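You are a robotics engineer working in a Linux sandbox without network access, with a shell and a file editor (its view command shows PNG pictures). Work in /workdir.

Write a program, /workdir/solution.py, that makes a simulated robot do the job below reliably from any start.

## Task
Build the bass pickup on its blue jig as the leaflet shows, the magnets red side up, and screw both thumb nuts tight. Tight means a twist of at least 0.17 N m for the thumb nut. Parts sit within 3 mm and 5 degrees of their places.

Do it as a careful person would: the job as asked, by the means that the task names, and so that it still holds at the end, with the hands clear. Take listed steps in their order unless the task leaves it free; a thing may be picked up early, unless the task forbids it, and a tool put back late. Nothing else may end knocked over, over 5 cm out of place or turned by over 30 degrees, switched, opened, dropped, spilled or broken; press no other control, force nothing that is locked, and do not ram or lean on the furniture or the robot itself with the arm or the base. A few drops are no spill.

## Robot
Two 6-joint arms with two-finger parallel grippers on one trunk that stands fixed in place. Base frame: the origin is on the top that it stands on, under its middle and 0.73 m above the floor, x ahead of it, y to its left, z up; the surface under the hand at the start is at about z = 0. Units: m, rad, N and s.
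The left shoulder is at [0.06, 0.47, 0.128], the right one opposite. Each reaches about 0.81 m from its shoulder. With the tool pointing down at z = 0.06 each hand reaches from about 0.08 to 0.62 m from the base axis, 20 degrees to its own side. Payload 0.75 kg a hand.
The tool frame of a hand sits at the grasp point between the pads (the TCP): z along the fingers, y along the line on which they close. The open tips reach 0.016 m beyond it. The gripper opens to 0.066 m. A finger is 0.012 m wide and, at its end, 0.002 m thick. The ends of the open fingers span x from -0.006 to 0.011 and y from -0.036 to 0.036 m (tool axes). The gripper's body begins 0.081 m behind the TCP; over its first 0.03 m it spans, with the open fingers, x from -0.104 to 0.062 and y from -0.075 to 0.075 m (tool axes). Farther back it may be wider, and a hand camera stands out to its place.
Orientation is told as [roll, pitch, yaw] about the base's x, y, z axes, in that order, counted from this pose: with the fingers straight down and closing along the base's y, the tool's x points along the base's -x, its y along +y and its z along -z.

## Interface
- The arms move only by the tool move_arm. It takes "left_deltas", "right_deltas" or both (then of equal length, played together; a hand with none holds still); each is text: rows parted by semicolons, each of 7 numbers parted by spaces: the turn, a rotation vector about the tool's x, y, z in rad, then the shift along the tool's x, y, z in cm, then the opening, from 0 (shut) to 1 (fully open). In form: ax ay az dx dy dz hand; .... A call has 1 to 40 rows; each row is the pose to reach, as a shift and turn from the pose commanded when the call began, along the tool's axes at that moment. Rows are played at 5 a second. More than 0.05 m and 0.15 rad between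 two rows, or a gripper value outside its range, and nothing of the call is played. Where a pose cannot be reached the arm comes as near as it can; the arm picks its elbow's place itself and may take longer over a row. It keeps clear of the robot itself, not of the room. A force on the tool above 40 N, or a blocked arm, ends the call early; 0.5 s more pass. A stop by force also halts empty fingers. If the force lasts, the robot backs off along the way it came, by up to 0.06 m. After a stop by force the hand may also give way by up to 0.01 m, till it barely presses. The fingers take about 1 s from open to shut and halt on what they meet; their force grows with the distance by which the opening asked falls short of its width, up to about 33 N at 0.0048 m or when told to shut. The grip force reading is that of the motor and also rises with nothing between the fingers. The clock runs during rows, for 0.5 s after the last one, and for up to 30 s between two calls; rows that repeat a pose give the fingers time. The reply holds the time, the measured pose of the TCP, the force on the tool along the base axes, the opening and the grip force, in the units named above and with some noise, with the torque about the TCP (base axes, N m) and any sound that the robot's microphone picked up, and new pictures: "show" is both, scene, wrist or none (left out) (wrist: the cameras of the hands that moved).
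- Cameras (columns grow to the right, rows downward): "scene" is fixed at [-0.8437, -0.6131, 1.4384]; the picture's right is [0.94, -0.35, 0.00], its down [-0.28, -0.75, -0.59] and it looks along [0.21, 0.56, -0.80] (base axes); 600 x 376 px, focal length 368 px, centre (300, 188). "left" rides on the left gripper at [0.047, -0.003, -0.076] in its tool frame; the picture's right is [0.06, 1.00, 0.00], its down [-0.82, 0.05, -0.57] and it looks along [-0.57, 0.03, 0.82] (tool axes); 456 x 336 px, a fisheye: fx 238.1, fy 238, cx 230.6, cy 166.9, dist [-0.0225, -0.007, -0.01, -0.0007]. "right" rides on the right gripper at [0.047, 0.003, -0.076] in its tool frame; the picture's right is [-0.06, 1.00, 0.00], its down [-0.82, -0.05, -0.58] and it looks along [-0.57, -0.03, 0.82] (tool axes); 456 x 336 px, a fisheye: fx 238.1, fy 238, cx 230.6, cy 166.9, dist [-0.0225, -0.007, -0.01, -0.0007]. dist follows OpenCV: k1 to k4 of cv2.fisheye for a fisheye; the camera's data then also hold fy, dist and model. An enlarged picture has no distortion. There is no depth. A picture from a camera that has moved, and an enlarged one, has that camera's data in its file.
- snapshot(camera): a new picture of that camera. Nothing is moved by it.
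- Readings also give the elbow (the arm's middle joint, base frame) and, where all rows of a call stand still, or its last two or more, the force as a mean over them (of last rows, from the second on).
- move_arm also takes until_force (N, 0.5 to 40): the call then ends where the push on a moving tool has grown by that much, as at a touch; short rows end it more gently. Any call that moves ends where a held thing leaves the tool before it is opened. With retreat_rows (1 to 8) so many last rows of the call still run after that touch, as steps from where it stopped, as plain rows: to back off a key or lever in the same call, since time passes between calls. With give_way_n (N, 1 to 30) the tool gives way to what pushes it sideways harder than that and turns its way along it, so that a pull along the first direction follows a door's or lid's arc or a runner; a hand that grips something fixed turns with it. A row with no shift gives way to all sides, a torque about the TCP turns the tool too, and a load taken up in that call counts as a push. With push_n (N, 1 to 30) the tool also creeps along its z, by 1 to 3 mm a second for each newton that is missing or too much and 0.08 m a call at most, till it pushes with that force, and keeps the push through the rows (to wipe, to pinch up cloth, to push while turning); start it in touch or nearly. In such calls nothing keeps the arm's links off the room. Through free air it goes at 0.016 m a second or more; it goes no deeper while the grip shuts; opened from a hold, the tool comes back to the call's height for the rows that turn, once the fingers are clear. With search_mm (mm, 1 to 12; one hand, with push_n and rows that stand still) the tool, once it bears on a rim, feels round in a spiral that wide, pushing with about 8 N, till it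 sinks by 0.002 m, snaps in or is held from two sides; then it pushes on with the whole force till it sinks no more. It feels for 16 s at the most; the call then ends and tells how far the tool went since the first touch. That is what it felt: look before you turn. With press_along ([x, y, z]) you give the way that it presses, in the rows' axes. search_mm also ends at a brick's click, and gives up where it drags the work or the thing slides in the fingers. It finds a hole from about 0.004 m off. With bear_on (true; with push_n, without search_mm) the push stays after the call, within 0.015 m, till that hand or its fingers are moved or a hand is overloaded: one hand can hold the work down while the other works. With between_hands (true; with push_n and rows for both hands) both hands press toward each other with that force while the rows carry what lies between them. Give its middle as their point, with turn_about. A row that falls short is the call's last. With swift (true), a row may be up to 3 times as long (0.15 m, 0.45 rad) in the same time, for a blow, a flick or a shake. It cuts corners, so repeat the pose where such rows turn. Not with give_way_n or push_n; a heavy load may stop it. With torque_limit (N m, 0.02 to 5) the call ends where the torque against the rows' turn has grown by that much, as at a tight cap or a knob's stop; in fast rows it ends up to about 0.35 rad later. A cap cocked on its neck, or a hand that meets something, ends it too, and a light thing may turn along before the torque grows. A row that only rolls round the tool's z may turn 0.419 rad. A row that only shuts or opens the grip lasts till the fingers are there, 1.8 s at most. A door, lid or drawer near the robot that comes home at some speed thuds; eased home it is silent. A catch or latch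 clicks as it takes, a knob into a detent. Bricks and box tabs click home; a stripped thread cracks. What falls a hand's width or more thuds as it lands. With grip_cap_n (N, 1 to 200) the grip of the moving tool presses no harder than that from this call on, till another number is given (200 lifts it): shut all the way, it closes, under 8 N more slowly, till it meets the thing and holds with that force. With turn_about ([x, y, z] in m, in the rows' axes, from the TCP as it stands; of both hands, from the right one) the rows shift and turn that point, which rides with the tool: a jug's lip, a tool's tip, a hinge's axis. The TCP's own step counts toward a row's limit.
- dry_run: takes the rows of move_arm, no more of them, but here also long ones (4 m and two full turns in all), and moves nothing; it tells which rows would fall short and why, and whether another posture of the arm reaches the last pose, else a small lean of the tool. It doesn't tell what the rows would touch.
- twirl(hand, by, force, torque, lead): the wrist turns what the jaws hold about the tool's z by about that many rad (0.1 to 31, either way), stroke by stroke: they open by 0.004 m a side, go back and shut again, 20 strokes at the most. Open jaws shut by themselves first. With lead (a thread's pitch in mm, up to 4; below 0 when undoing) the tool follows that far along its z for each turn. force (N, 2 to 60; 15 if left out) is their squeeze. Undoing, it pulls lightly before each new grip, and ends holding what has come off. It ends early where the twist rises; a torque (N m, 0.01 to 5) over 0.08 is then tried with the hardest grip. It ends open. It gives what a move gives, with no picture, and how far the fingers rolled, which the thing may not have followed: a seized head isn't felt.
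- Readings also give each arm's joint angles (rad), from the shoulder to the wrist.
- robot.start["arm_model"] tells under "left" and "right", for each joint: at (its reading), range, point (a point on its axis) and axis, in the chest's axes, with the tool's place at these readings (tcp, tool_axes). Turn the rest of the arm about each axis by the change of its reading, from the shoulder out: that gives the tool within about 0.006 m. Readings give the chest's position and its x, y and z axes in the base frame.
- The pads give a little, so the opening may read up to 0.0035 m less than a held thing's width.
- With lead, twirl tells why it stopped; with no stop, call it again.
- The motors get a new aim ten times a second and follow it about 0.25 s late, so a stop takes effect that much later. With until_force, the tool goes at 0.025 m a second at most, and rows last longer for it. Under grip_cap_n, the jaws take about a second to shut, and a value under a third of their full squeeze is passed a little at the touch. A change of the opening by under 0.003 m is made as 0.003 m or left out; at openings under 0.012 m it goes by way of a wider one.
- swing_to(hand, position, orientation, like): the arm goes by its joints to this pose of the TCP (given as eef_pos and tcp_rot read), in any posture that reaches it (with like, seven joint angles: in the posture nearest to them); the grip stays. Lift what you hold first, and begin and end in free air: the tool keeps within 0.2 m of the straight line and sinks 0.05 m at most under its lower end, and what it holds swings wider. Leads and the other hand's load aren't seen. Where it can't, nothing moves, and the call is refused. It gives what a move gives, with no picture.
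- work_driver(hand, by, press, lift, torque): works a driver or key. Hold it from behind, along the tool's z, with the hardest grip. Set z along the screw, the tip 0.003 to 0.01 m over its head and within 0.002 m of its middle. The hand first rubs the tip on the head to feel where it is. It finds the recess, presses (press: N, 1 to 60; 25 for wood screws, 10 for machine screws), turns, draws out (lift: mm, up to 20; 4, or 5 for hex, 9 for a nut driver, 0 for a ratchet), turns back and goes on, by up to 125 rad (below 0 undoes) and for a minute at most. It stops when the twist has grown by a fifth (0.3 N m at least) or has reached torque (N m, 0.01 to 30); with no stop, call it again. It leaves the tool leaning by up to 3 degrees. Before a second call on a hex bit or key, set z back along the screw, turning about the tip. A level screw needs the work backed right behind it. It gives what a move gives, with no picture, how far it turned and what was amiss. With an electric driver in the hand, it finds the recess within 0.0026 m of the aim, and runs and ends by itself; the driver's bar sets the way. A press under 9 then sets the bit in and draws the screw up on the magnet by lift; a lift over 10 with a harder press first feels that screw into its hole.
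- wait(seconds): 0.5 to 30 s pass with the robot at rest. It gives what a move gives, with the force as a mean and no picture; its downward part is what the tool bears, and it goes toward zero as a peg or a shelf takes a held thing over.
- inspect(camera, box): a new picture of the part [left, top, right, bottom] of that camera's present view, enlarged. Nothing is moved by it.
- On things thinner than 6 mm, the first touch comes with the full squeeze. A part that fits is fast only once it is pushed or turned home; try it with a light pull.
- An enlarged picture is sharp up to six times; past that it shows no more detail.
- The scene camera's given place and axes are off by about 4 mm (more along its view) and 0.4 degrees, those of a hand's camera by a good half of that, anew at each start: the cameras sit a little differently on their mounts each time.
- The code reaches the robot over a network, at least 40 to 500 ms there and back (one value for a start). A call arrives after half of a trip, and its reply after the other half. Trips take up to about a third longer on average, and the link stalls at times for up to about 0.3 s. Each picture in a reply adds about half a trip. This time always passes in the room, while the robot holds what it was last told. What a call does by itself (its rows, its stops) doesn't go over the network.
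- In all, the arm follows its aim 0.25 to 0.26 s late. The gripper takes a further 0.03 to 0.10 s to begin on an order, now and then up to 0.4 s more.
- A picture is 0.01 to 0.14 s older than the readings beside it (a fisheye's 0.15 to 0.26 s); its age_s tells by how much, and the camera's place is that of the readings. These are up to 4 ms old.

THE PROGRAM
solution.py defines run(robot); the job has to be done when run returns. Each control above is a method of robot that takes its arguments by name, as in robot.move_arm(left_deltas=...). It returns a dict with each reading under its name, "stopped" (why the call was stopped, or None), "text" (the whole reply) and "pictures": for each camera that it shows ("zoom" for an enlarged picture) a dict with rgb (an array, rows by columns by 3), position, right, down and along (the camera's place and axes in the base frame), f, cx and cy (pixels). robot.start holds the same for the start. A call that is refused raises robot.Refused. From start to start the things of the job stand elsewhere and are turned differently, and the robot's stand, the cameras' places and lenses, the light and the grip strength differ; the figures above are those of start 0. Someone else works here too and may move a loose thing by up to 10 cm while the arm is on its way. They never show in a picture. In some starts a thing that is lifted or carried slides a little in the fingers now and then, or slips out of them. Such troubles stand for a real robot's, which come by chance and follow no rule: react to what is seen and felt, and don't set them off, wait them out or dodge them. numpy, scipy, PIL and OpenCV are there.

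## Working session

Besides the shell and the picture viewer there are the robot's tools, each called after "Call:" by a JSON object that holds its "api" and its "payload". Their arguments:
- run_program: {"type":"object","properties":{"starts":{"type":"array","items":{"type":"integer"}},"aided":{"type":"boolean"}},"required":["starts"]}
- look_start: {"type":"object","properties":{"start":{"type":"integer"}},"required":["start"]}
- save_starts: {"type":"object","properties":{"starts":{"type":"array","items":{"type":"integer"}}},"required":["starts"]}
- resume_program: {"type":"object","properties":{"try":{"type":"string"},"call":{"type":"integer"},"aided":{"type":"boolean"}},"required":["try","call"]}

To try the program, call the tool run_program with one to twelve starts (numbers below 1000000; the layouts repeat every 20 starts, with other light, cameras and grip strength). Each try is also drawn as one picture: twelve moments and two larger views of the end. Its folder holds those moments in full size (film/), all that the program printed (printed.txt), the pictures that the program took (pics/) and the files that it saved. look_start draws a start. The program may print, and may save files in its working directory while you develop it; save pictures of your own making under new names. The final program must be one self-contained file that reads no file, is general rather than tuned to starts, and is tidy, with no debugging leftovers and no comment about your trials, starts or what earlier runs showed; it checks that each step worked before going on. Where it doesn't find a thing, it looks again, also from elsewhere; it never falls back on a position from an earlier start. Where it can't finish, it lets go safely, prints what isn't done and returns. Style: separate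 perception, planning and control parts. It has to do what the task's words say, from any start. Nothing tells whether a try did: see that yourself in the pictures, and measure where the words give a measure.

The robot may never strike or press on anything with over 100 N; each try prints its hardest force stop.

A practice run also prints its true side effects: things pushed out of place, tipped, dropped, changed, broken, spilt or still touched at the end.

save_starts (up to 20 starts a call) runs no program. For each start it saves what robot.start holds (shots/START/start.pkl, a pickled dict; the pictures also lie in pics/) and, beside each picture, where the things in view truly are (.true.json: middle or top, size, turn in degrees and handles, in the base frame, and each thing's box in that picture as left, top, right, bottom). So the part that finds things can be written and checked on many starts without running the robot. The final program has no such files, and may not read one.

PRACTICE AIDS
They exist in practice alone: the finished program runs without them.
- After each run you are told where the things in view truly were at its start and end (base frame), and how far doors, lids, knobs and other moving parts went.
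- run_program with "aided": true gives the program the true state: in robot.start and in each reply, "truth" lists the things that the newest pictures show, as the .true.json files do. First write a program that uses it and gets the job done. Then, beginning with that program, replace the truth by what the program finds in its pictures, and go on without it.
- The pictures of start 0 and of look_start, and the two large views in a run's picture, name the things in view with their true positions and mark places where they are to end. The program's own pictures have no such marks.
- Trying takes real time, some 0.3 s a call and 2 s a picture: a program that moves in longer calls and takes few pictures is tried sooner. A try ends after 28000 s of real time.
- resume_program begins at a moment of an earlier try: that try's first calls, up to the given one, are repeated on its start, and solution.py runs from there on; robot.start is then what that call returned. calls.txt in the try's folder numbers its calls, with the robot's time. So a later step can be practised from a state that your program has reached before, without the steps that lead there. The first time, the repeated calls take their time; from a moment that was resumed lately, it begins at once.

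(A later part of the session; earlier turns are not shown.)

```bash
cd /workdir; wc -l src/*; cat src/60_scout*
```

```text
   112 src/00_head.py
   320 src/10_parts.py
   288 src/20_vision.py
   126 src/25_search.py
    89 src/30_kin.py
    58 src/35_calib.py
   338 src/40_plan.py
   262 src/50_arm.py
   320 src/60_scout.py
   390 src/70_job.py
  2303 total


# ======================================================================================
# Finding things with the hand cameras
# ======================================================================================

class Failure(Exception):
    """The job cannot go on."""


class Scout:
    """Calibrates the arms and keeps the bench's list of things up to date."""

    SURVEY_BOX = (130, 0, 330, 170)
    FINGER_BOX = (150, 100, 310, 240)
    # Views for the calibration: distance, and yaw and pitch of the left hand (the right one mirrors it).
    LANDMARK_VIEWS = ((0.2, 0, 0.3), (0.21, 1.3, 0), (0.26, -0.6, -0.3), (0.18, -1.57, 0), (0.26, -1.57, 0.35), (0.2, -2.9, 0))
    JIG_VIEWS = ((0.22, -2.6, 0), (0.2, -1.57, -0.15), (0.22, -0.6, -0.3))
    FAINT, LIKELY, CLEAR, SURE, PLAIN = 0.33, 0.38, 0.45, 0.55, 0.64    # scores of sightings
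    NEEDED = {COIL: 0.73, NUT: 0.48}    # from close by: a coil also fits one hole off, and a nut's rim is knurled
    STAGGERS = (0.05, -0.05, 0.0)   # by how much the stations shift when a survey is repeated

    def __init__(self, crew):
        self.crew, self.bench, self.planner = crew, crew.bench, crew.planner
        self.letdowns = []
        self.surveys = Counter()

    # ---- calibration ----

    def calibrate(self):
        """Each arm views its fingers, a flat landmark on its side and the jig from several postures."""
        calibration = Calibration(list(self.crew.arms))
        for arm, landmark in zip(self.crew.arms.values(), (FRAME, HOLDER)):
            self._view_landmark(calibration, arm, landmark, self.LANDMARK_VIEWS)
            view = arm.photograph(self.FINGER_BOX)
            calibration.add(view, acquire(view, fingers(view.width), view.tool, 8 * MM))
            self._view_landmark(calibration, arm, JIG, self.JIG_VIEWS)
        self.bench.place_jig(calibration.places[JIG])
        self.bench.fixed = [Thing(HOLDER, calibration.places[HOLDER])]
        say("calibrated", [(s.name, m[:3, 3] * 1e3) for s, m in calibration.places.items()], [k.errors * 1e3 for k in self.crew.arms])  # dev

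    def _view_landmark(self, calibration, arm, shape, stances):
        """Adds the views to the calibration; starts over if they do not agree, as when the thing was moved."""
        side = np.sign(arm.linkage.shoulder[1])
        for x, y in ((0.3, 0.0), (0.36, 0.06), (0.26, -0.06), (0.33, 0.12)):
            kept = len(calibration.records)
            known = shape in calibration.places
            if not known:
                m = self._spot(arm, shape, (x, side * (y + (0.06 if shape is JIG else 0.21))))
                if m is None:
                    continue
                calibration.places[shape] = m
            for distance, yaw, pitch in stances:
                m = calibration.places[shape]
                if self.crew.travel(arm, self.planner.viewpoint(arm.linkage, m[:3, 3], distance, side * yaw, pitch), 0.04):
                    view = arm.look_at(carry(m, shape.corners), 22 * MM)
                    found = self._fit_landmark(view, shape, m)
                    say(" landmark", shape.name, round(found.score, 2), difference(m, found.pose) * 1e3); show(view, found)  # dev
                    if found.score > 0.3:
                        calibration.add(view, found)
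                        calibration.solve()
            if calibration.agreeing(kept) > len(stances) / 2:
                return
            del calibration.records[kept:]
            if not known:
                del calibration.places[shape]
        raise Failure("the %s was not found" % shape.name)

    def _spot(self, arm, shape, place):
        """A landmark's rough pose, from one wide picture around the place; None if it does not show."""
        self.crew.travel(arm, self.planner.viewpoint(arm.linkage, np.r_[place, BOARD_TOP], 0.29, 0, row=85), 0.04)
        view = arm.photograph((100, 0, 360, 190))
        foot = np.r_[place, TOPS[shape] + shape.lowest(np.eye(4))]
        rough = search([view], shape, foot - (0.12, 0.14, 0), foot + (0.12, 0.14, 0), 4)
        found = max((self._fit_landmark(view, shape, level(s.pose)) for s in rough), key=lambda s: s.score, default=None)
        say(" spot", shape.name, [round(s.score, 2) for s in rough], found.score, found.pose[:3, 3] * 1e3); show(view, found)  # dev
        if found is None or found.score < 0.3:
            return None
        return raised(level(found.pose), TOPS[shape] - found.pose[2, 3])

    def find_jig(self, arm):
        """Finds the jig anew, in case it has been pushed or moved."""
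        m = self._spot(arm, JIG, self.bench.jig[:2, 3])
        if m is not None:
            self.bench.place_jig(m)

    @staticmethod
    def _fit_landmark(view, shape, m):
        """Fits a level landmark, trying several distances since the camera's height is not yet known."""
        starts = [shift(*share * (view.eye - m[:3, 3])) @ m for share in (0, -0.05, 0.05)]
        spread = np.r_[[0.02] * 3, [0.02 if shape is JIG else 0.1] * 3]
        return max((acquire(view, shape, start, 35 * MM, 0.14, spread=spread) for start in starts), key=lambda s: s.score)

    # ---- surveys ----

    def _views_of(self, stations, distance):
        """A picture from each station: a point on the board and the yaw to look at it with."""
        views = []
        for target, yaw in stations:
            target = np.r_[target, BOARD_TOP]
            nearest = self.crew.arm_for(target)
            for arm in sorted(self.crew.arms.values(), key=lambda arm: arm is not nearest):
                if self.crew.travel(arm, self.planner.viewpoint(arm.linkage, target, distance, yaw, row=85), arm.FULL_WIDTH):
                    views.append(arm.photograph(self.SURVEY_BOX))
                    break
        return views

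    def survey(self, shapes, stagger=0.0, height=21 * MM):
        """Looks over the whole bench for the parts of these shapes that are not accounted for."""
        x, y = self.bench.board[:2, 3]
        columns = y + stagger + np.array([-0.35, -0.19, -0.03, 0.13, 0.29])
        stations = []
        for side in (columns[columns < 0], columns[columns >= 0][::-1]):
            facing = -np.sign(side[0]) * 3.0
            rows = [(x + dx + stagger / 3, column) for k, column in enumerate(side) for dx in (-0.08, 0.07)[::(-1) ** k]]
            stations += [(target, 0.0) for target in rows] + [(target, facing) for target in rows[::-1]]
        views = self._views_of(stations, 0.29)
        for shape in shapes:
            self._take_stock(shape, views, np.array([0.08, y - 0.47, 0]), np.array([x + 0.2, y + 0.42, height]))
        if not self.bench.free_spots:
            self.bench.free_spots = free_spots(views, self.bench.board)

    def _views_around(self, place, span, height):
        """Views of a place from all round, and the corners of the box to search in them."""
        side = -np.sign(self.crew.arm_for(place).linkage.shoulder[1])
        views = self._views_of([(place[:2], side * yaw) for yaw in (-1.4, 0, 1.5, 3.0)], 0.15 + 1.2 * span)
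        return views, np.r_[place[:2] - span, 0], np.r_[place[:2] + span, height]

    def search_around(self, shape, place, span, height=21 * MM):
        self._take_stock(shape, *self._views_around(place, span, height))

    def _take_stock(self, shape, views, low, high):
        """Lists the missing parts of a shape that the views show; what is not plain gets a closer look first."""
        for lies in [[lie] for lie in shape.lies] if shape is POLE else [shape.lies]:
            missing = self._missing(shape)
            if missing <= 0:
                return
            sightings = self._sightings(shape, lies, 10 + 6 * missing, views, low, high)
            for found in itertools.islice(filter(self.bench.admits, sightings), missing + 3):
                if found.score < self.PLAIN:
                    found = self._look_closer(found, lies, high[2])
                if found:
                    self.bench.loose.append(found)
                if self._missing(shape) <= 0:
                    return

    def _look_closer(self, found, lies, height):
        """A sighting as views from close by bear it out, or None."""
        shape = found.shape
        closer = self._sightings(shape, lies, 6, *self._views_around(found.middle, max(0.02, 0.6 * shape.radius), height))
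        best = next((other for other in closer if other.score > self.CLEAR and self.bench.admits(other)), None)
        if best is None:
            self.doubt(found)
        return best

    def _sightings(self, shape, lies, count, views, low, high):
        """What may be parts of a shape in the box, the most trusted first."""
        stack = self.bench.stack()
        for view in views:
            view.others = stack + self.bench.fixed + self.bench.loose
        admits = partial(self.bench.admits, slack=0.07 * shape.radius)
        sightings = search(views, shape, low, high, count, lies, admits, stack if high[2] > JIG_TOP else [])
        sightings = [found for found in sightings if found.score > self.FAINT and self.bench.admits(found)]
        for found in sightings:
            found.score -= self._oddness(views, found)
            found.pose = self.bench.grounded(shape, shape.squared(right_way_up(views, found).pose, 8 * DEG))
        say(" stock", shape.name, len(views), [(round(s.score, 2), *np.round(s.middle * 1e3).astype(int).tolist()) for s in sorted(sightings, key=self.trust, reverse=True)[:count // 6 + 2]])  # dev
        return sorted((found for found in sightings if found.score > self.FAINT), key=self.trust, reverse=True)

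    def _oddness(self, views, found, listed_as=None):
        """What comes off the score of a sighting that floats, or that may be one of the wooden rests."""
        wooden = found.shape in (POLE, MAGNET) and yellowness(views, found) > 0.25
        return 0.3 * wooden + 0.15 * self.bench.floats(found, listed_as)

    def _missing(self, shape):
        """How many parts of a shape are neither built in nor surely found."""
        return (sum(seat.shape is shape and seat not in self.bench.built for seat in SEATS)
                - sum(self.trust(part) > self.SURE for part in self._listed(shape)))

    def _listed(self, shape):
        return [part for part in self.bench.loose if part.shape is shape]

    def trust(self, part):
        """A part's score, less what earlier failures at that place take off."""
        return part.score - 0.2 * sum(other.shape is part.shape and np.linalg.norm(other.middle - part.middle) < 6 * MM
                                      for other in self.letdowns)

    def candidates(self, shape):
        """The loose parts of a shape, after a survey if there is no likely one. Of those that are sure, the tilted
        and the ones near the trunk come first, as the later seats allow fewer grasps."""
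        if all(self.trust(part) < self.LIKELY for part in self._listed(shape)) and self.surveys[shape] < len(self.STAGGERS):
            self.survey([shape], self.STAGGERS[self.surveys[shape]], self.bench.safe_height())
            self.surveys[shape] += 1
        return sorted(self._listed(shape),
                      key=lambda part: (-min(self.trust(part), self.SURE), part.middle[0] + abs(part.pose[2, 2])))

    def doubt(self, part):
        self.letdowns.append(Thing(part.shape, part.pose))

    def look_again(self, part):
        """Strikes a part that is not as listed; one that was surely there is looked for around its place."""
        self.bench.loose.remove(part)
        was_sure = self.trust(part) > self.SURE
        self.doubt(part)
        if was_sure:
            self.search_around(part.shape, part.middle, 0.11, max(21 * MM, part.middle[2]))

    # ---- close looks ----

    def sight_part(self, arm, part, m):
        """A loose part as the hand sees it from close by, or None if it is not there."""
        shape = part.shape
        view = arm.look_at(np.vstack([carry(start, shape.corners) for start in [m] + [shape.turned(m, tip) for tip in shape.tips]]), 8 * MM)
        view.others = self.bench.things(but=part)
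        swing = 0.0 if shape.is_round and abs(m[2, 2]) > 0.9 else 0.07

        def attempt(start):
            return acquire(view, shape, start, 7 * MM, swing, spread=spread_at(start, 6 * MM, 3 * MM, 0.08, 0.1), blur=3.0)

        found = best_attempt(attempt, shape, m)
        flat = shape.squared(found.pose)
        if flat is not found.pose:
            flat = fit([view], shape, flat, spread_at(flat, 2 * MM, 2 * MM, 0.006, 0.05), 0.6 * MM)
            found = flat if flat.score > found.score - 0.1 else found
        if shape.doubles:
            found = right_way_up([view], found)
        say("  sight", shape.name, round(found.score, 2), found.count, difference(m, found.pose) * 1e3); show(view, found)  # dev
        needed = self.NEEDED.get(shape, self.SURE) + self._oddness([view], found, part)
        return found if found.score > needed and found.count > 20 and np.linalg.norm(found.middle - carry(m, shape.middle)) < 30 * MM else None

    def sight_jig(self, view, seat, jig, screens, span):
        """The jig, judged by the part that guides this seat; it keeps the given pose if that does not show."""
        shape, offset = (JIG, np.eye(4)) if seat.guide is None else (seat.guide.shape, seat.guide.offset)
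        view.others = self.bench.stack(jig, but=[seat.guide]) + screens
        spread = spread_at(jig, span, min(span / 2, 2.5 * MM), 0.005, 3 * max(span, 5 * MM))
        found = acquire(view, shape, jig @ offset, span, 12 * (span - 5 * MM) * (span > 5 * MM), spread=spread)
        say("  stack", shape.name, round(found.score, 2), found.count, difference(jig @ offset, found.pose) * 1e3)  # dev
        self.last = found  # dev
        return Thing(JIG, found.pose @ inverse(offset) if found.score > self.LIKELY else jig, found.score)

    def sight_held(self, view, load, span, screens):
        """The part in the hand, in the tool's frame; it keeps the given pose if it does not show."""
        view.others = screens
        m, axes = view.tool @ load.pose, load.pose[:3, :3] ** 2
        spread = np.sqrt(np.r_[np.square([span, 0.5 * MM, span]) @ axes, np.square([0.03, 30 * span, 0.03]) @ axes])
        attempt = partial(acquire, view, load.shape, span=span, swing=60 * span, axis=view.tool[:3, 1], spread=spread)
        found = best_attempt(attempt, load.shape, m)
        say("  held", load.shape.name, round(found.score, 2), found.count, difference(m, found.pose) * 1e3)  # dev
        self.last_held = found  # dev
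        return Thing(load.shape, inverse(view.tool) @ found.pose if found.score > self.LIKELY else load.pose, found.score)

    def sight_fit(self, arm, seat, jig, span):
        """The jig and the held part in one picture, so that the arm's own errors drop out."""
        corners = carry(arm.tool @ arm.load.pose, seat.shape.corners)
        view = arm.look_at(np.vstack([corners, self._surroundings(seat, jig)]), 3 * MM + span)
        load = self.sight_held(view, arm.load, span, self.bench.stack(jig))
        found = self.sight_jig(view, seat, jig, [Thing(seat.shape, view.tool @ load.pose)], span)
        show(view, self.last, self.last_held)  # dev
        return found, load

    @staticmethod
    def _surroundings(seat, jig):
        """What a picture has to show for the seat's guide to be found in it."""
        if seat.guide is None:
            return carry(jig, JIG.corners[JIG.corners[:, 0] * seat.offset[0, 3] >= 0])
        return carry(jig @ seat.offset, block(max(25 * MM, seat.shape.radius), 14 * MM, 0, -3 * MM))

    def sight_nut(self, arm, m):
        """The nut on its stud; it keeps the pose that it was last seen at if it does not show."""
        view = arm.look_at(carry(m, NUT.corners), 8 * MM)
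        view.others = [thing for thing in self.bench.stack() if thing.shape is not NUT]
        spread = spread_at(m, 2 * MM, 3 * MM, 0.01, 0.015)
        found = max((acquire(view, NUT, raised(m, rise * MM), 3 * MM, spread=spread) for rise in (1, -1.5)), key=Sighting.support)
        say("  nut", round(found.score, 2), found.count, (found.pose - m)[:3, 3] * 1e3, "in tool", (inverse(arm.tool) @ found.pose)[:3, 3] * 1e3); show(view, found)  # dev
        return level(found.pose) if found.score > self.LIKELY else m

    # ---- checks of what has been built ----

    def check(self, arm, seats, jig):
        """Checks that the seats hold their parts, from more sides where in doubt. A seat that does not
        counts as empty again, and its part is looked for."""
        seen = {seat: [] for seat in seats}
        for yaw in (None, 0.0, 1.57, -1.57, 0.8):
            if yaw is not None:
                middle = carry(jig, np.mean([seat.offset[:3, 3] for seat in seats], axis=0))
                self.crew.travel(arm, self.planner.viewpoint(arm.linkage, middle, 0.15, yaw), arm.FULL_WIDTH)
            view = arm.look_at(np.vstack([self._surroundings(seat, jig) for seat in seats]), 6 * MM)
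            for seat in seats:
                seen[seat].append(self._sight_seated(view, seat, jig))
            seats = [seat for seat in seats if not self._bear_out(seen[seat], seat)]
            if not seats:
                return
        for seat in seats:
            self.bench.built.remove(seat)
        for seat in seats:
            best = max(seen[seat], key=Sighting.support)
            if best.score > self.SURE and best.pose[2, 3] > 0:
                self.bench.loose.append(replace(best, pose=self.bench.jig @ seat.offset @ best.pose))
            else:
                self.search_around(seat.shape, carry(jig, seat.offset[:3, 3]), 0.07, self.bench.safe_height())

    def _sight_seated(self, view, seat, jig):
        """What shows in a seat or over it, with its pose in the seat's frame."""
        jig = self.sight_jig(view, seat, jig, [], 3 * MM).pose
        m = jig @ seat.offset
        view.others = self.bench.stack(jig, but=[seat])
        spread = spread_at(m, 0.6 * MM, 3 * MM, 0.03, 0.015)
        fits = [fit([view], seat.shape, raised(m, rise), spread, 1.2 * MM) for rise in np.arange(0, seat.entry + 2 * MM, 2 * MM)]
        found = fits[0] if fits[0].score > 0.8 else max(fits, key=Sighting.support)
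        if seat.shape is MAGNET and redness([view], found.pose) <= 0:
            found.score = 0.0
        say("  seated", seat.shape.name, round(found.score, 2), found.count, difference(m, found.pose) * 1e3, SEATS.index(seat)); show(view, self.last, found)  # dev
        return replace(found, pose=inverse(m) @ found.pose)

    def _bear_out(self, sightings, seat):
        """Whether one good sighting or two fair ones show a part at home in its seat."""
        scores = [found.score for found in sightings
                  if found.count > 12 and np.hypot(*found.pose[:2, 3]) < 2.5 * MM and tilt(found.pose) < 3 * DEG
                  and abs(found.pose[2, 3]) < min(2.2 * MM, 0.4 * seat.entry)]
        return sum(2 if score > 0.7 else score > self.SURE for score in scores) >= 2
```

```bash
cd /workdir; cat src/70_job*
```

```text
# ======================================================================================
# The job
# ======================================================================================

class Fitting:
    """A held part on its way into its seat. Heights count from where it is to sit."""

    ABOVE = 3 * MM      # how high over its guide the part is lined up

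    def __init__(self, arm, scout, move):
        self.arm, self.scout, self.move, self.seat = arm, scout, move, move.seat
        self.jig = scout.bench.jig
        self.offset = inverse(self.jig) @ move.place.pose
        self.aside = self.seat.aside if move.place.drop else 0.0

    def look(self, *spans):
        """Measures the part and its seat, more widely while one is unclear; tells whether the seat showed."""
        for span in spans:
            jig, self.arm.load = self.scout.sight_fit(self.arm, self.seat, self.jig, span)
            self.jig = jig.pose
            if min(jig.score, self.arm.load.score) > Scout.SURE:
                break
        return jig.score > Scout.CLEAR

    def tool_at(self, height, aside=0.0):
        return self.jig @ shift(0, aside, height) @ self.offset @ inverse(self.arm.load.pose)

    def part_on_jig(self):
        return inverse(self.jig) @ self.arm.tool @ self.arm.load.pose

    def height(self):
        return self.part_on_jig()[2, 3] - self.offset[2, 3]

    def feet(self):
        """The points that enter first, in the part's frame."""
        shape = self.seat.shape
        half = 0.0 if shape.is_round else 0.85 * shape.corners[:, 0].max()
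        return np.array([(x, 0, 0) for x in (-half, half)]) + shape.middle + self.offset[2, :3] * (shape.lowest(np.eye(4)) - shape.middle[2])

    def miss(self):
        """How far the part's worse end is beside its guide."""
        return np.hypot(*(carry(self.part_on_jig(), self.feet()) - carry(self.offset, self.feet()))[:, :2].T).max()

    def lowest_height(self):
        """The height at which the part is home or the fingers can follow no farther."""
        planned = self.move.place.drop + (self.offset @ self.move.grasp.tool)[2, 3]
        return max(self.seat.thread, planned - (self.offset @ inverse(self.arm.load.pose))[2, 3])

    def is_down(self):
        say("  in", self.height() * 1e3, self.lowest_height() * 1e3, self.miss() * 1e3)  # dev
        return self.height() < self.lowest_height() + 1.5 * MM

    def end_heights(self):
        return (carry(self.part_on_jig(), self.feet()) - carry(self.offset, self.feet()))[:, 2]

    def has_entered(self):
        """Whether both of the part's ends are in their guides."""
        return self.end_heights().max() < self.seat.entry - 2 * MM

    def sits(self):
        """Whether the lowered part is in its guide: not beside it, and not hung up by one end."""
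        if self.seat.shape.is_round:
            return self.miss() < 7.5 * MM
        self.look(5 * MM)
        say("  sits", self.miss() * 1e3, self.end_heights() * 1e3, self.part_on_jig()[2, 0] / DEG)  # dev
        return self.miss() < 3.5 * MM and abs(self.part_on_jig()[2, 0]) < 4.5 * DEG

    def line_up(self):
        """Brings the part just above its guide, so that the shoulder alone can lower it in; tells whether it is there."""
        arm, entry = self.arm, self.seat.entry
        if self.end_heights().min() < entry - 1 * MM:
            arm.straight(raised(arm.tool, entry + self.ABOVE - self.end_heights().min()), 5 * MM)
        arm.straight(self.tool_at(entry + self.ABOVE + 1 * MM, self.aside), 5 * MM, free=self.height() > entry)
        self.look(1.5 * MM, 5 * MM)
        q = arm.linkage.joints_for(self.tool_at(entry))
        if q is not None:
            above = arm.linkage.true_tool(q + arm.shoulder_turn(self.ABOVE))
            foot = carry(arm.load.pose, self.feet().mean(axis=0))
            arm.settle(above, foot, 0.7 * MM, 1.8 * MM, 0.45 * MM / self.seat.shape.radius, 7)
        return self.miss() < (1.3 if self.aside else 2.0) * MM and self.height() < entry + self.ABOVE + 4 * MM

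    def lower(self):
        """Lowers the part, feeling for the way where it is held up; tells whether it went in."""
        arm = self.arm
        arm.dip(self.height() - max(self.lowest_height() - 2 * MM, self.seat.entry - 5 * MM))
        for _ in range(6):
            before = self.height()
            if not self.is_down():
                arm.straight(raised(arm.tool, -min(12 * MM, before - self.lowest_height() + 5 * MM)), 4 * MM)
            if not self.is_down() and self.height() > before - 7 * MM:
                arm.feel_in(-self.jig[:3, 2], 3 * MM, 5)
                if not self.is_down():
                    self.look(5 * MM)
                    if not self.has_entered() or self.height() > before - 1 * MM:
                        return False
            if self.is_down():
                return self.sits()
        return False

    def lower_beside(self):
        """Lowers the part till a finger almost touches its neighbour; tells whether it will drop in from there."""
        for _ in range(3):
            excess = self.height() - self.lowest_height()
            if abs(excess) > 0.9 * MM:
                self.arm.dip(excess)
        self.look(1.5 * MM, 5 * MM)
        return self.is_down() and self.height() > self.lowest_height() - 2 * MM and self.miss() < 1.25 * MM

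    def set_in(self):
        """One try at getting the part into its guide."""
        return self.line_up() and (self.lower_beside() if self.aside else self.lower())

    def let_go(self):
        if self.aside:
            self.arm.let_go(self.move.grasp.width + 3 * MM, pressing=False)
        else:
            self.arm.let_go(self.move.place.opening)


class Screwing:
    """A thumb nut on its stud, run down in long strokes of the wrist and tightened in short ones."""

    OPENING = 36 * MM
    DEPTH = 8 * MM      # how far the fingers reach down the nut's head
    SNUG = 0.08         # N m
    # Torque limit (N m) and pace (rad a row) of the tightening strokes. Fingers that slip pass on more at a higher pace.
    STROKES = ((0.24, 0.2), (0.24, 0.2), (0.24, 0.25), (0.24, 0.3), (0.22, 0.3), (0.21, 0.35), (0.2, 0.4), (0.19, 0.4))

    def __init__(self, crew, scout, fitting):
        self.crew, self.scout, self.arm = crew, scout, fitting.arm
        self.seat_height = carry(fitting.jig, fitting.seat.offset[:3, 3])[2]
        self.nut = level(fitting.jig @ shift(z=fitting.seat.thread) @ fitting.seat.offset)
        self.arm.load = None
        self.found = self.snug = self.tight = False
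        self.posture = None

    def screw_down(self):
        """Takes the nut as far as it goes; on a second call the hand first comes back to it."""
        if self.posture is not None:
            self.crew.travel(self.arm, self.posture, self.OPENING)
        self.snug = self.snug or self._run_down()
        self.tight = self.snug and self._tighten()
        self.arm.let_go(self.OPENING)
        self.posture = self.arm.q

    def _take_hold(self, roll_back, offset):
        """Lets go, turns the hand back and grips the nut anew, so far off the wrist's axis."""
        arm = self.arm
        arm.relax(self.OPENING)
        arm.roll(-roll_back, 0.4)
        for _ in range(3):
            self.nut = self.scout.sight_nut(arm, self.nut)
            target = (shift(*self.nut[:3, 3]) @ rot_z(heading(arm.tool) + np.pi) @ pose(TOOL_DOWN)
                      @ shift(-offset, 0, self.DEPTH - FINGERTIP[2]))
            if gap(arm.tool, target) > 10 * MM:
                arm.straight(target, 5 * MM, free=True)
                continue
            arm.settle(target, FINGERTIP, 0.9 * MM, 1.1 * MM, 0.2, 4)
            arm.grip(0)
            self.found = arm.holds(TWIRLING_GRASP.width)
            if self.found:
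                break
            arm.grip(self.OPENING)
        return self.found

    def _run_down(self):
        """Turns the nut till it bears on the cover; where it binds early, it is turned back first."""
        arm = self.arm
        for _ in range(14):
            if not self._take_hold(2 * np.pi, 0.4 * MM):
                return False
            if not arm.roll(2 * np.pi, 0.35, torque_limit=self.SNUG):
                stopped_by_torque = arm.met_torque()
                arm.ease()
                if stopped_by_torque and self.nut[2, 3] - self.seat_height < 3 * MM:
                    return True
                arm.roll(-np.pi, 0.35)
        return False

    def _tighten(self):
        """Twists the nut, held near the middle of the pads, till the wrist has met the torque twice."""
        arm, met = self.arm, 0
        for limit, pace in self.STROKES:
            if met == 2 or not self._take_hold(1.1, 2.3 * MM):
                break
            q0 = arm.q[5]  # dev
            arm.roll(0.9, pace, torque_limit=limit)
            say("  TWIST", limit, arm.met_torque(), (arm.q[5] - q0) / DEG, arm.reply[arm.side + "_wrist_torque"][2], arm.reply[arm.side + "_grip_force"], nut_yaws())  # dev
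            met += arm.met_torque()
            arm.ease()
        return met > 0


class Builder:
    """Fills the seats in the leaflet's order, checking each step and trying anew where one fails."""

    ATTEMPTS = 16       # moves and searches for one seat

    def __init__(self, robot):
        self.crew = Crew(robot)
        self.bench, self.planner = self.crew.bench, self.crew.planner
        self.scout = Scout(self.crew)
        self.move = None
        self.screwings = []

    def prepare(self):
        self.scout.calibrate()
        self.scout.survey([FRAME, COVER, PLATE, COIL, MAGNET, NUT, POLE])

    def empty_seats(self):
        return [seat for seat in SEATS if seat not in self.bench.built]

    def assemble(self):
        attempts = Counter()
        while self.empty_seats():
            seat = self.empty_seats()[0]
            checkpoint(self)  # dev
            if attempts[seat] == self.ATTEMPTS:
                raise Failure("the %s did not go in" % seat.shape.name)
            self.planner.unrest = 0.1 * attempts[seat]
            attempts[seat] += 1
            try:
                self._work_on(seat)
            except Exception as trouble:    # a refused call or a fit gone wrong is one more failed attempt
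                print("A step for the %s failed: %r" % (seat.shape.name, trouble))
                say(_tb.format_exc())  # dev
            self._empty_hands()
            wanted = {seat.shape for seat in self.empty_seats()}
            self.bench.loose = [part for part in self.bench.loose if part.shape in wanted]

    def retighten(self):
        """Goes over the nuts again, since tightening the second one eases the first."""
        for screwing in self.screwings:
            if screwing is self.screwings[0] or not screwing.tight:
                screwing.screw_down()
        if not all(screwing.tight for screwing in self.screwings):
            raise Failure("a thumb nut could not be shown to be tight")

    def finish(self):
        self._empty_hands()
        for arm in self.crew.arms.values():
            self.crew.park(arm)

    def _work_on(self, seat):
        """Moves a part into the seat or nearer to it; where none can be taken, looks again."""
        parts = self.scout.candidates(seat.shape)
        for part in parts:
            self.move = move = self.planner.plan(part, seat)
            if move:
                say("MOVE", seat.shape.name, SEATS.index(seat), part.middle * 1e3, describe(self, move))  # dev
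                arm = self.crew.arms[move.linkage]
                if self._pick(arm, part):
                    return self._build_in(arm) if move.seat else self._set_down(arm, move.place)
                return None
        say("  NO PLAN", [(part.middle * 1e3, tilt(part.pose) / DEG) for part in parts])  # dev
        return self.scout.look_again(parts[0]) if parts else None

    # ---- taking and putting down ----

    def _pick(self, arm, part):
        """Looks at the part from close by, takes it and lifts it."""
        shape, grasp, pick = part.shape, self.move.grasp, self.move.pick
        if not self.crew.travel(arm, arm.linkage.joints_for(pick.pose @ grasp.tool @ shift(z=-STANDOFF)), pick.opening):
            return False
        found = self.scout.sight_part(arm, part, pick.pose)
        if found is None:
            self.scout.look_again(part)
            return False
        part.pose, part.score = self.bench.grounded(shape, found.pose), found.score
        change = difference(pick.pose, part.pose)
        if np.linalg.norm(change[:3]) > 6 * MM or np.linalg.norm(change[3:]) > 8 * DEG:
            return False
        if not self._close_on(arm, found.pose @ grasp.tool, 0.1 if shape.is_round else 0.02):
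            self.scout.doubt(part)
            return False
        self.bench.loose.remove(part)
        arm.load = Thing(shape, inverse(grasp.tool))
        arm.straight(raised(arm.tool, self.bench.lift_for(part)), 7 * MM)
        return self._still_holds(arm)

    def _close_on(self, arm, target, yaw_tolerance):
        """Takes the fingers to the target and shuts them; they draw back unless they hold the part."""
        above = target @ shift(z=-7 * MM)
        arm.straight(above, free=True)
        arm.settle(above, FINGERTIP, 1.2 * MM, 2 * MM, yaw_tolerance, 4)
        arm.straight(target, 5 * MM)
        arm.settle(target, FINGERTIP, 0.9 * MM, 0.7 * MM, yaw_tolerance, 5)
        if gap(arm.tool @ shift(*FINGERTIP), target @ shift(*FINGERTIP)) < 2.5 * MM:
            arm.grip(0)
            say("  gripped", arm.width * 1e3, arm.reply[arm.side + "_grip_force"], difference(target, arm.tool) * 1e3)  # dev
            if arm.holds(self.move.grasp.width):
                return True
            arm.grip(self.move.pick.opening)
        arm.straight(target @ shift(z=-STANDOFF))
        return False

    def _still_holds(self, arm):
        """Whether the part is still in the hand; if not, it is looked for below."""
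        if arm.holds(self.move.grasp.width):
            return True
        say("  LOST", arm.width * 1e3)  # dev
        shape, arm.load = arm.load.shape, None
        self.scout.search_around(shape, carry(arm.tool, FINGERTIP), 0.11, self.bench.safe_height())
        return False

    def _carry(self, arm, tool):
        for _ in range(3):
            arrived = self.crew.travel(arm, arm.linkage.joints_for(tool))
            if not self._still_holds(arm):
                return False
            if arrived:
                break
        return True

    def _set_down(self, arm, stance):
        """Stands the held part on the bench."""
        shape = arm.load.shape
        if not self._carry(arm, raised(stance.pose @ self.move.grasp.tool, 12 * MM)):
            return
        view = arm.look_at(carry(arm.tool @ arm.load.pose, shape.corners), 8 * MM)
        held = self.scout.sight_held(view, arm.load, 5 * MM, []).pose
        show(view, self.scout.last_held)  # dev
        above = raised(stance.pose @ inverse(held), 4 * MM)
        arm.straight(above, 5 * MM, free=True)
        arm.settle(above, held[:3, 3], 3 * MM, 1.5 * MM, 0.1, 3)
        for _ in range(4):
            height = arm.tool[2, 3]
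            arm.dip(2.5 * MM)
            if height - arm.tool[2, 3] < 1.2 * MM and shape.lowest(arm.tool @ held) < shape.lowest(stance.pose) + 2.5 * MM:
                break
        say("  set down", (arm.tool @ held)[:3, 3] * 1e3, stance.pose[:3, 3] * 1e3)  # dev
        self.bench.loose.append(Thing(shape, self.bench.grounded(shape, shape.squared(arm.tool @ held))))
        arm.let_go(stance.opening)

    def _empty_hands(self):
        """Puts a part that is still held back where it was taken."""
        for arm in self.crew.arms.values():
            if arm.load:
                arm.straight(raised(arm.tool, self.bench.lift_for(Thing(arm.load.shape, arm.tool @ arm.load.pose))), 5 * MM)
                self._set_down(arm, self.move.pick)

    # ---- building in ----

    def _build_in(self, arm):
        """Carries the held part to its seat, sets it in and checks that it sits there."""
        seat, fitting = self.move.seat, Fitting(arm, self.scout, self.move)
        for searched in (False, True):
            if not self._carry(arm, fitting.tool_at(seat.entry + HOVER, fitting.aside)):
                return
            if fitting.look(5 * MM, 10 * MM) or searched:
                break
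            self.scout.find_jig(arm)
            fitting.jig = self.bench.jig
        for _ in range(7):
            went_in = fitting.set_in()
            if not self._still_holds(arm):
                return
            if went_in:
                self.bench.place_jig(fitting.jig)
                self.bench.built.append(seat)
                return self._screw_on(fitting) if seat.thread else self._leave_in(fitting)

    def _leave_in(self, fitting):
        """Lets the part go and checks it; after the last of its kind, checks them all."""
        fitting.let_go()
        kind = [seat for seat in SEATS if seat.shape is fitting.seat.shape]
        complete = all(seat in self.bench.built for seat in kind)
        self.scout.check(fitting.arm, kind if complete else [fitting.seat], fitting.jig)

    def _screw_on(self, fitting):
        screwing = Screwing(self.crew, self.scout, fitting)
        screwing.screw_down()
        if screwing.found or screwing.snug:
            self.screwings.append(screwing)
        else:
            self.bench.built.remove(fitting.seat)
            self.scout.search_around(NUT, screwing.nut[:3, 3], 0.09, self.bench.safe_height())


def run(robot):
    builder = Builder(robot)
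    try:
        builder.prepare()
        builder.assemble()
        builder.retighten()
    except (Failure, robot.Refused) as trouble:
        print("Not finished: %s. Not built in: %s." % (trouble, ", ".join(seat.shape.name for seat in builder.empty_seats()) or "nothing"))
    builder.finish()
```

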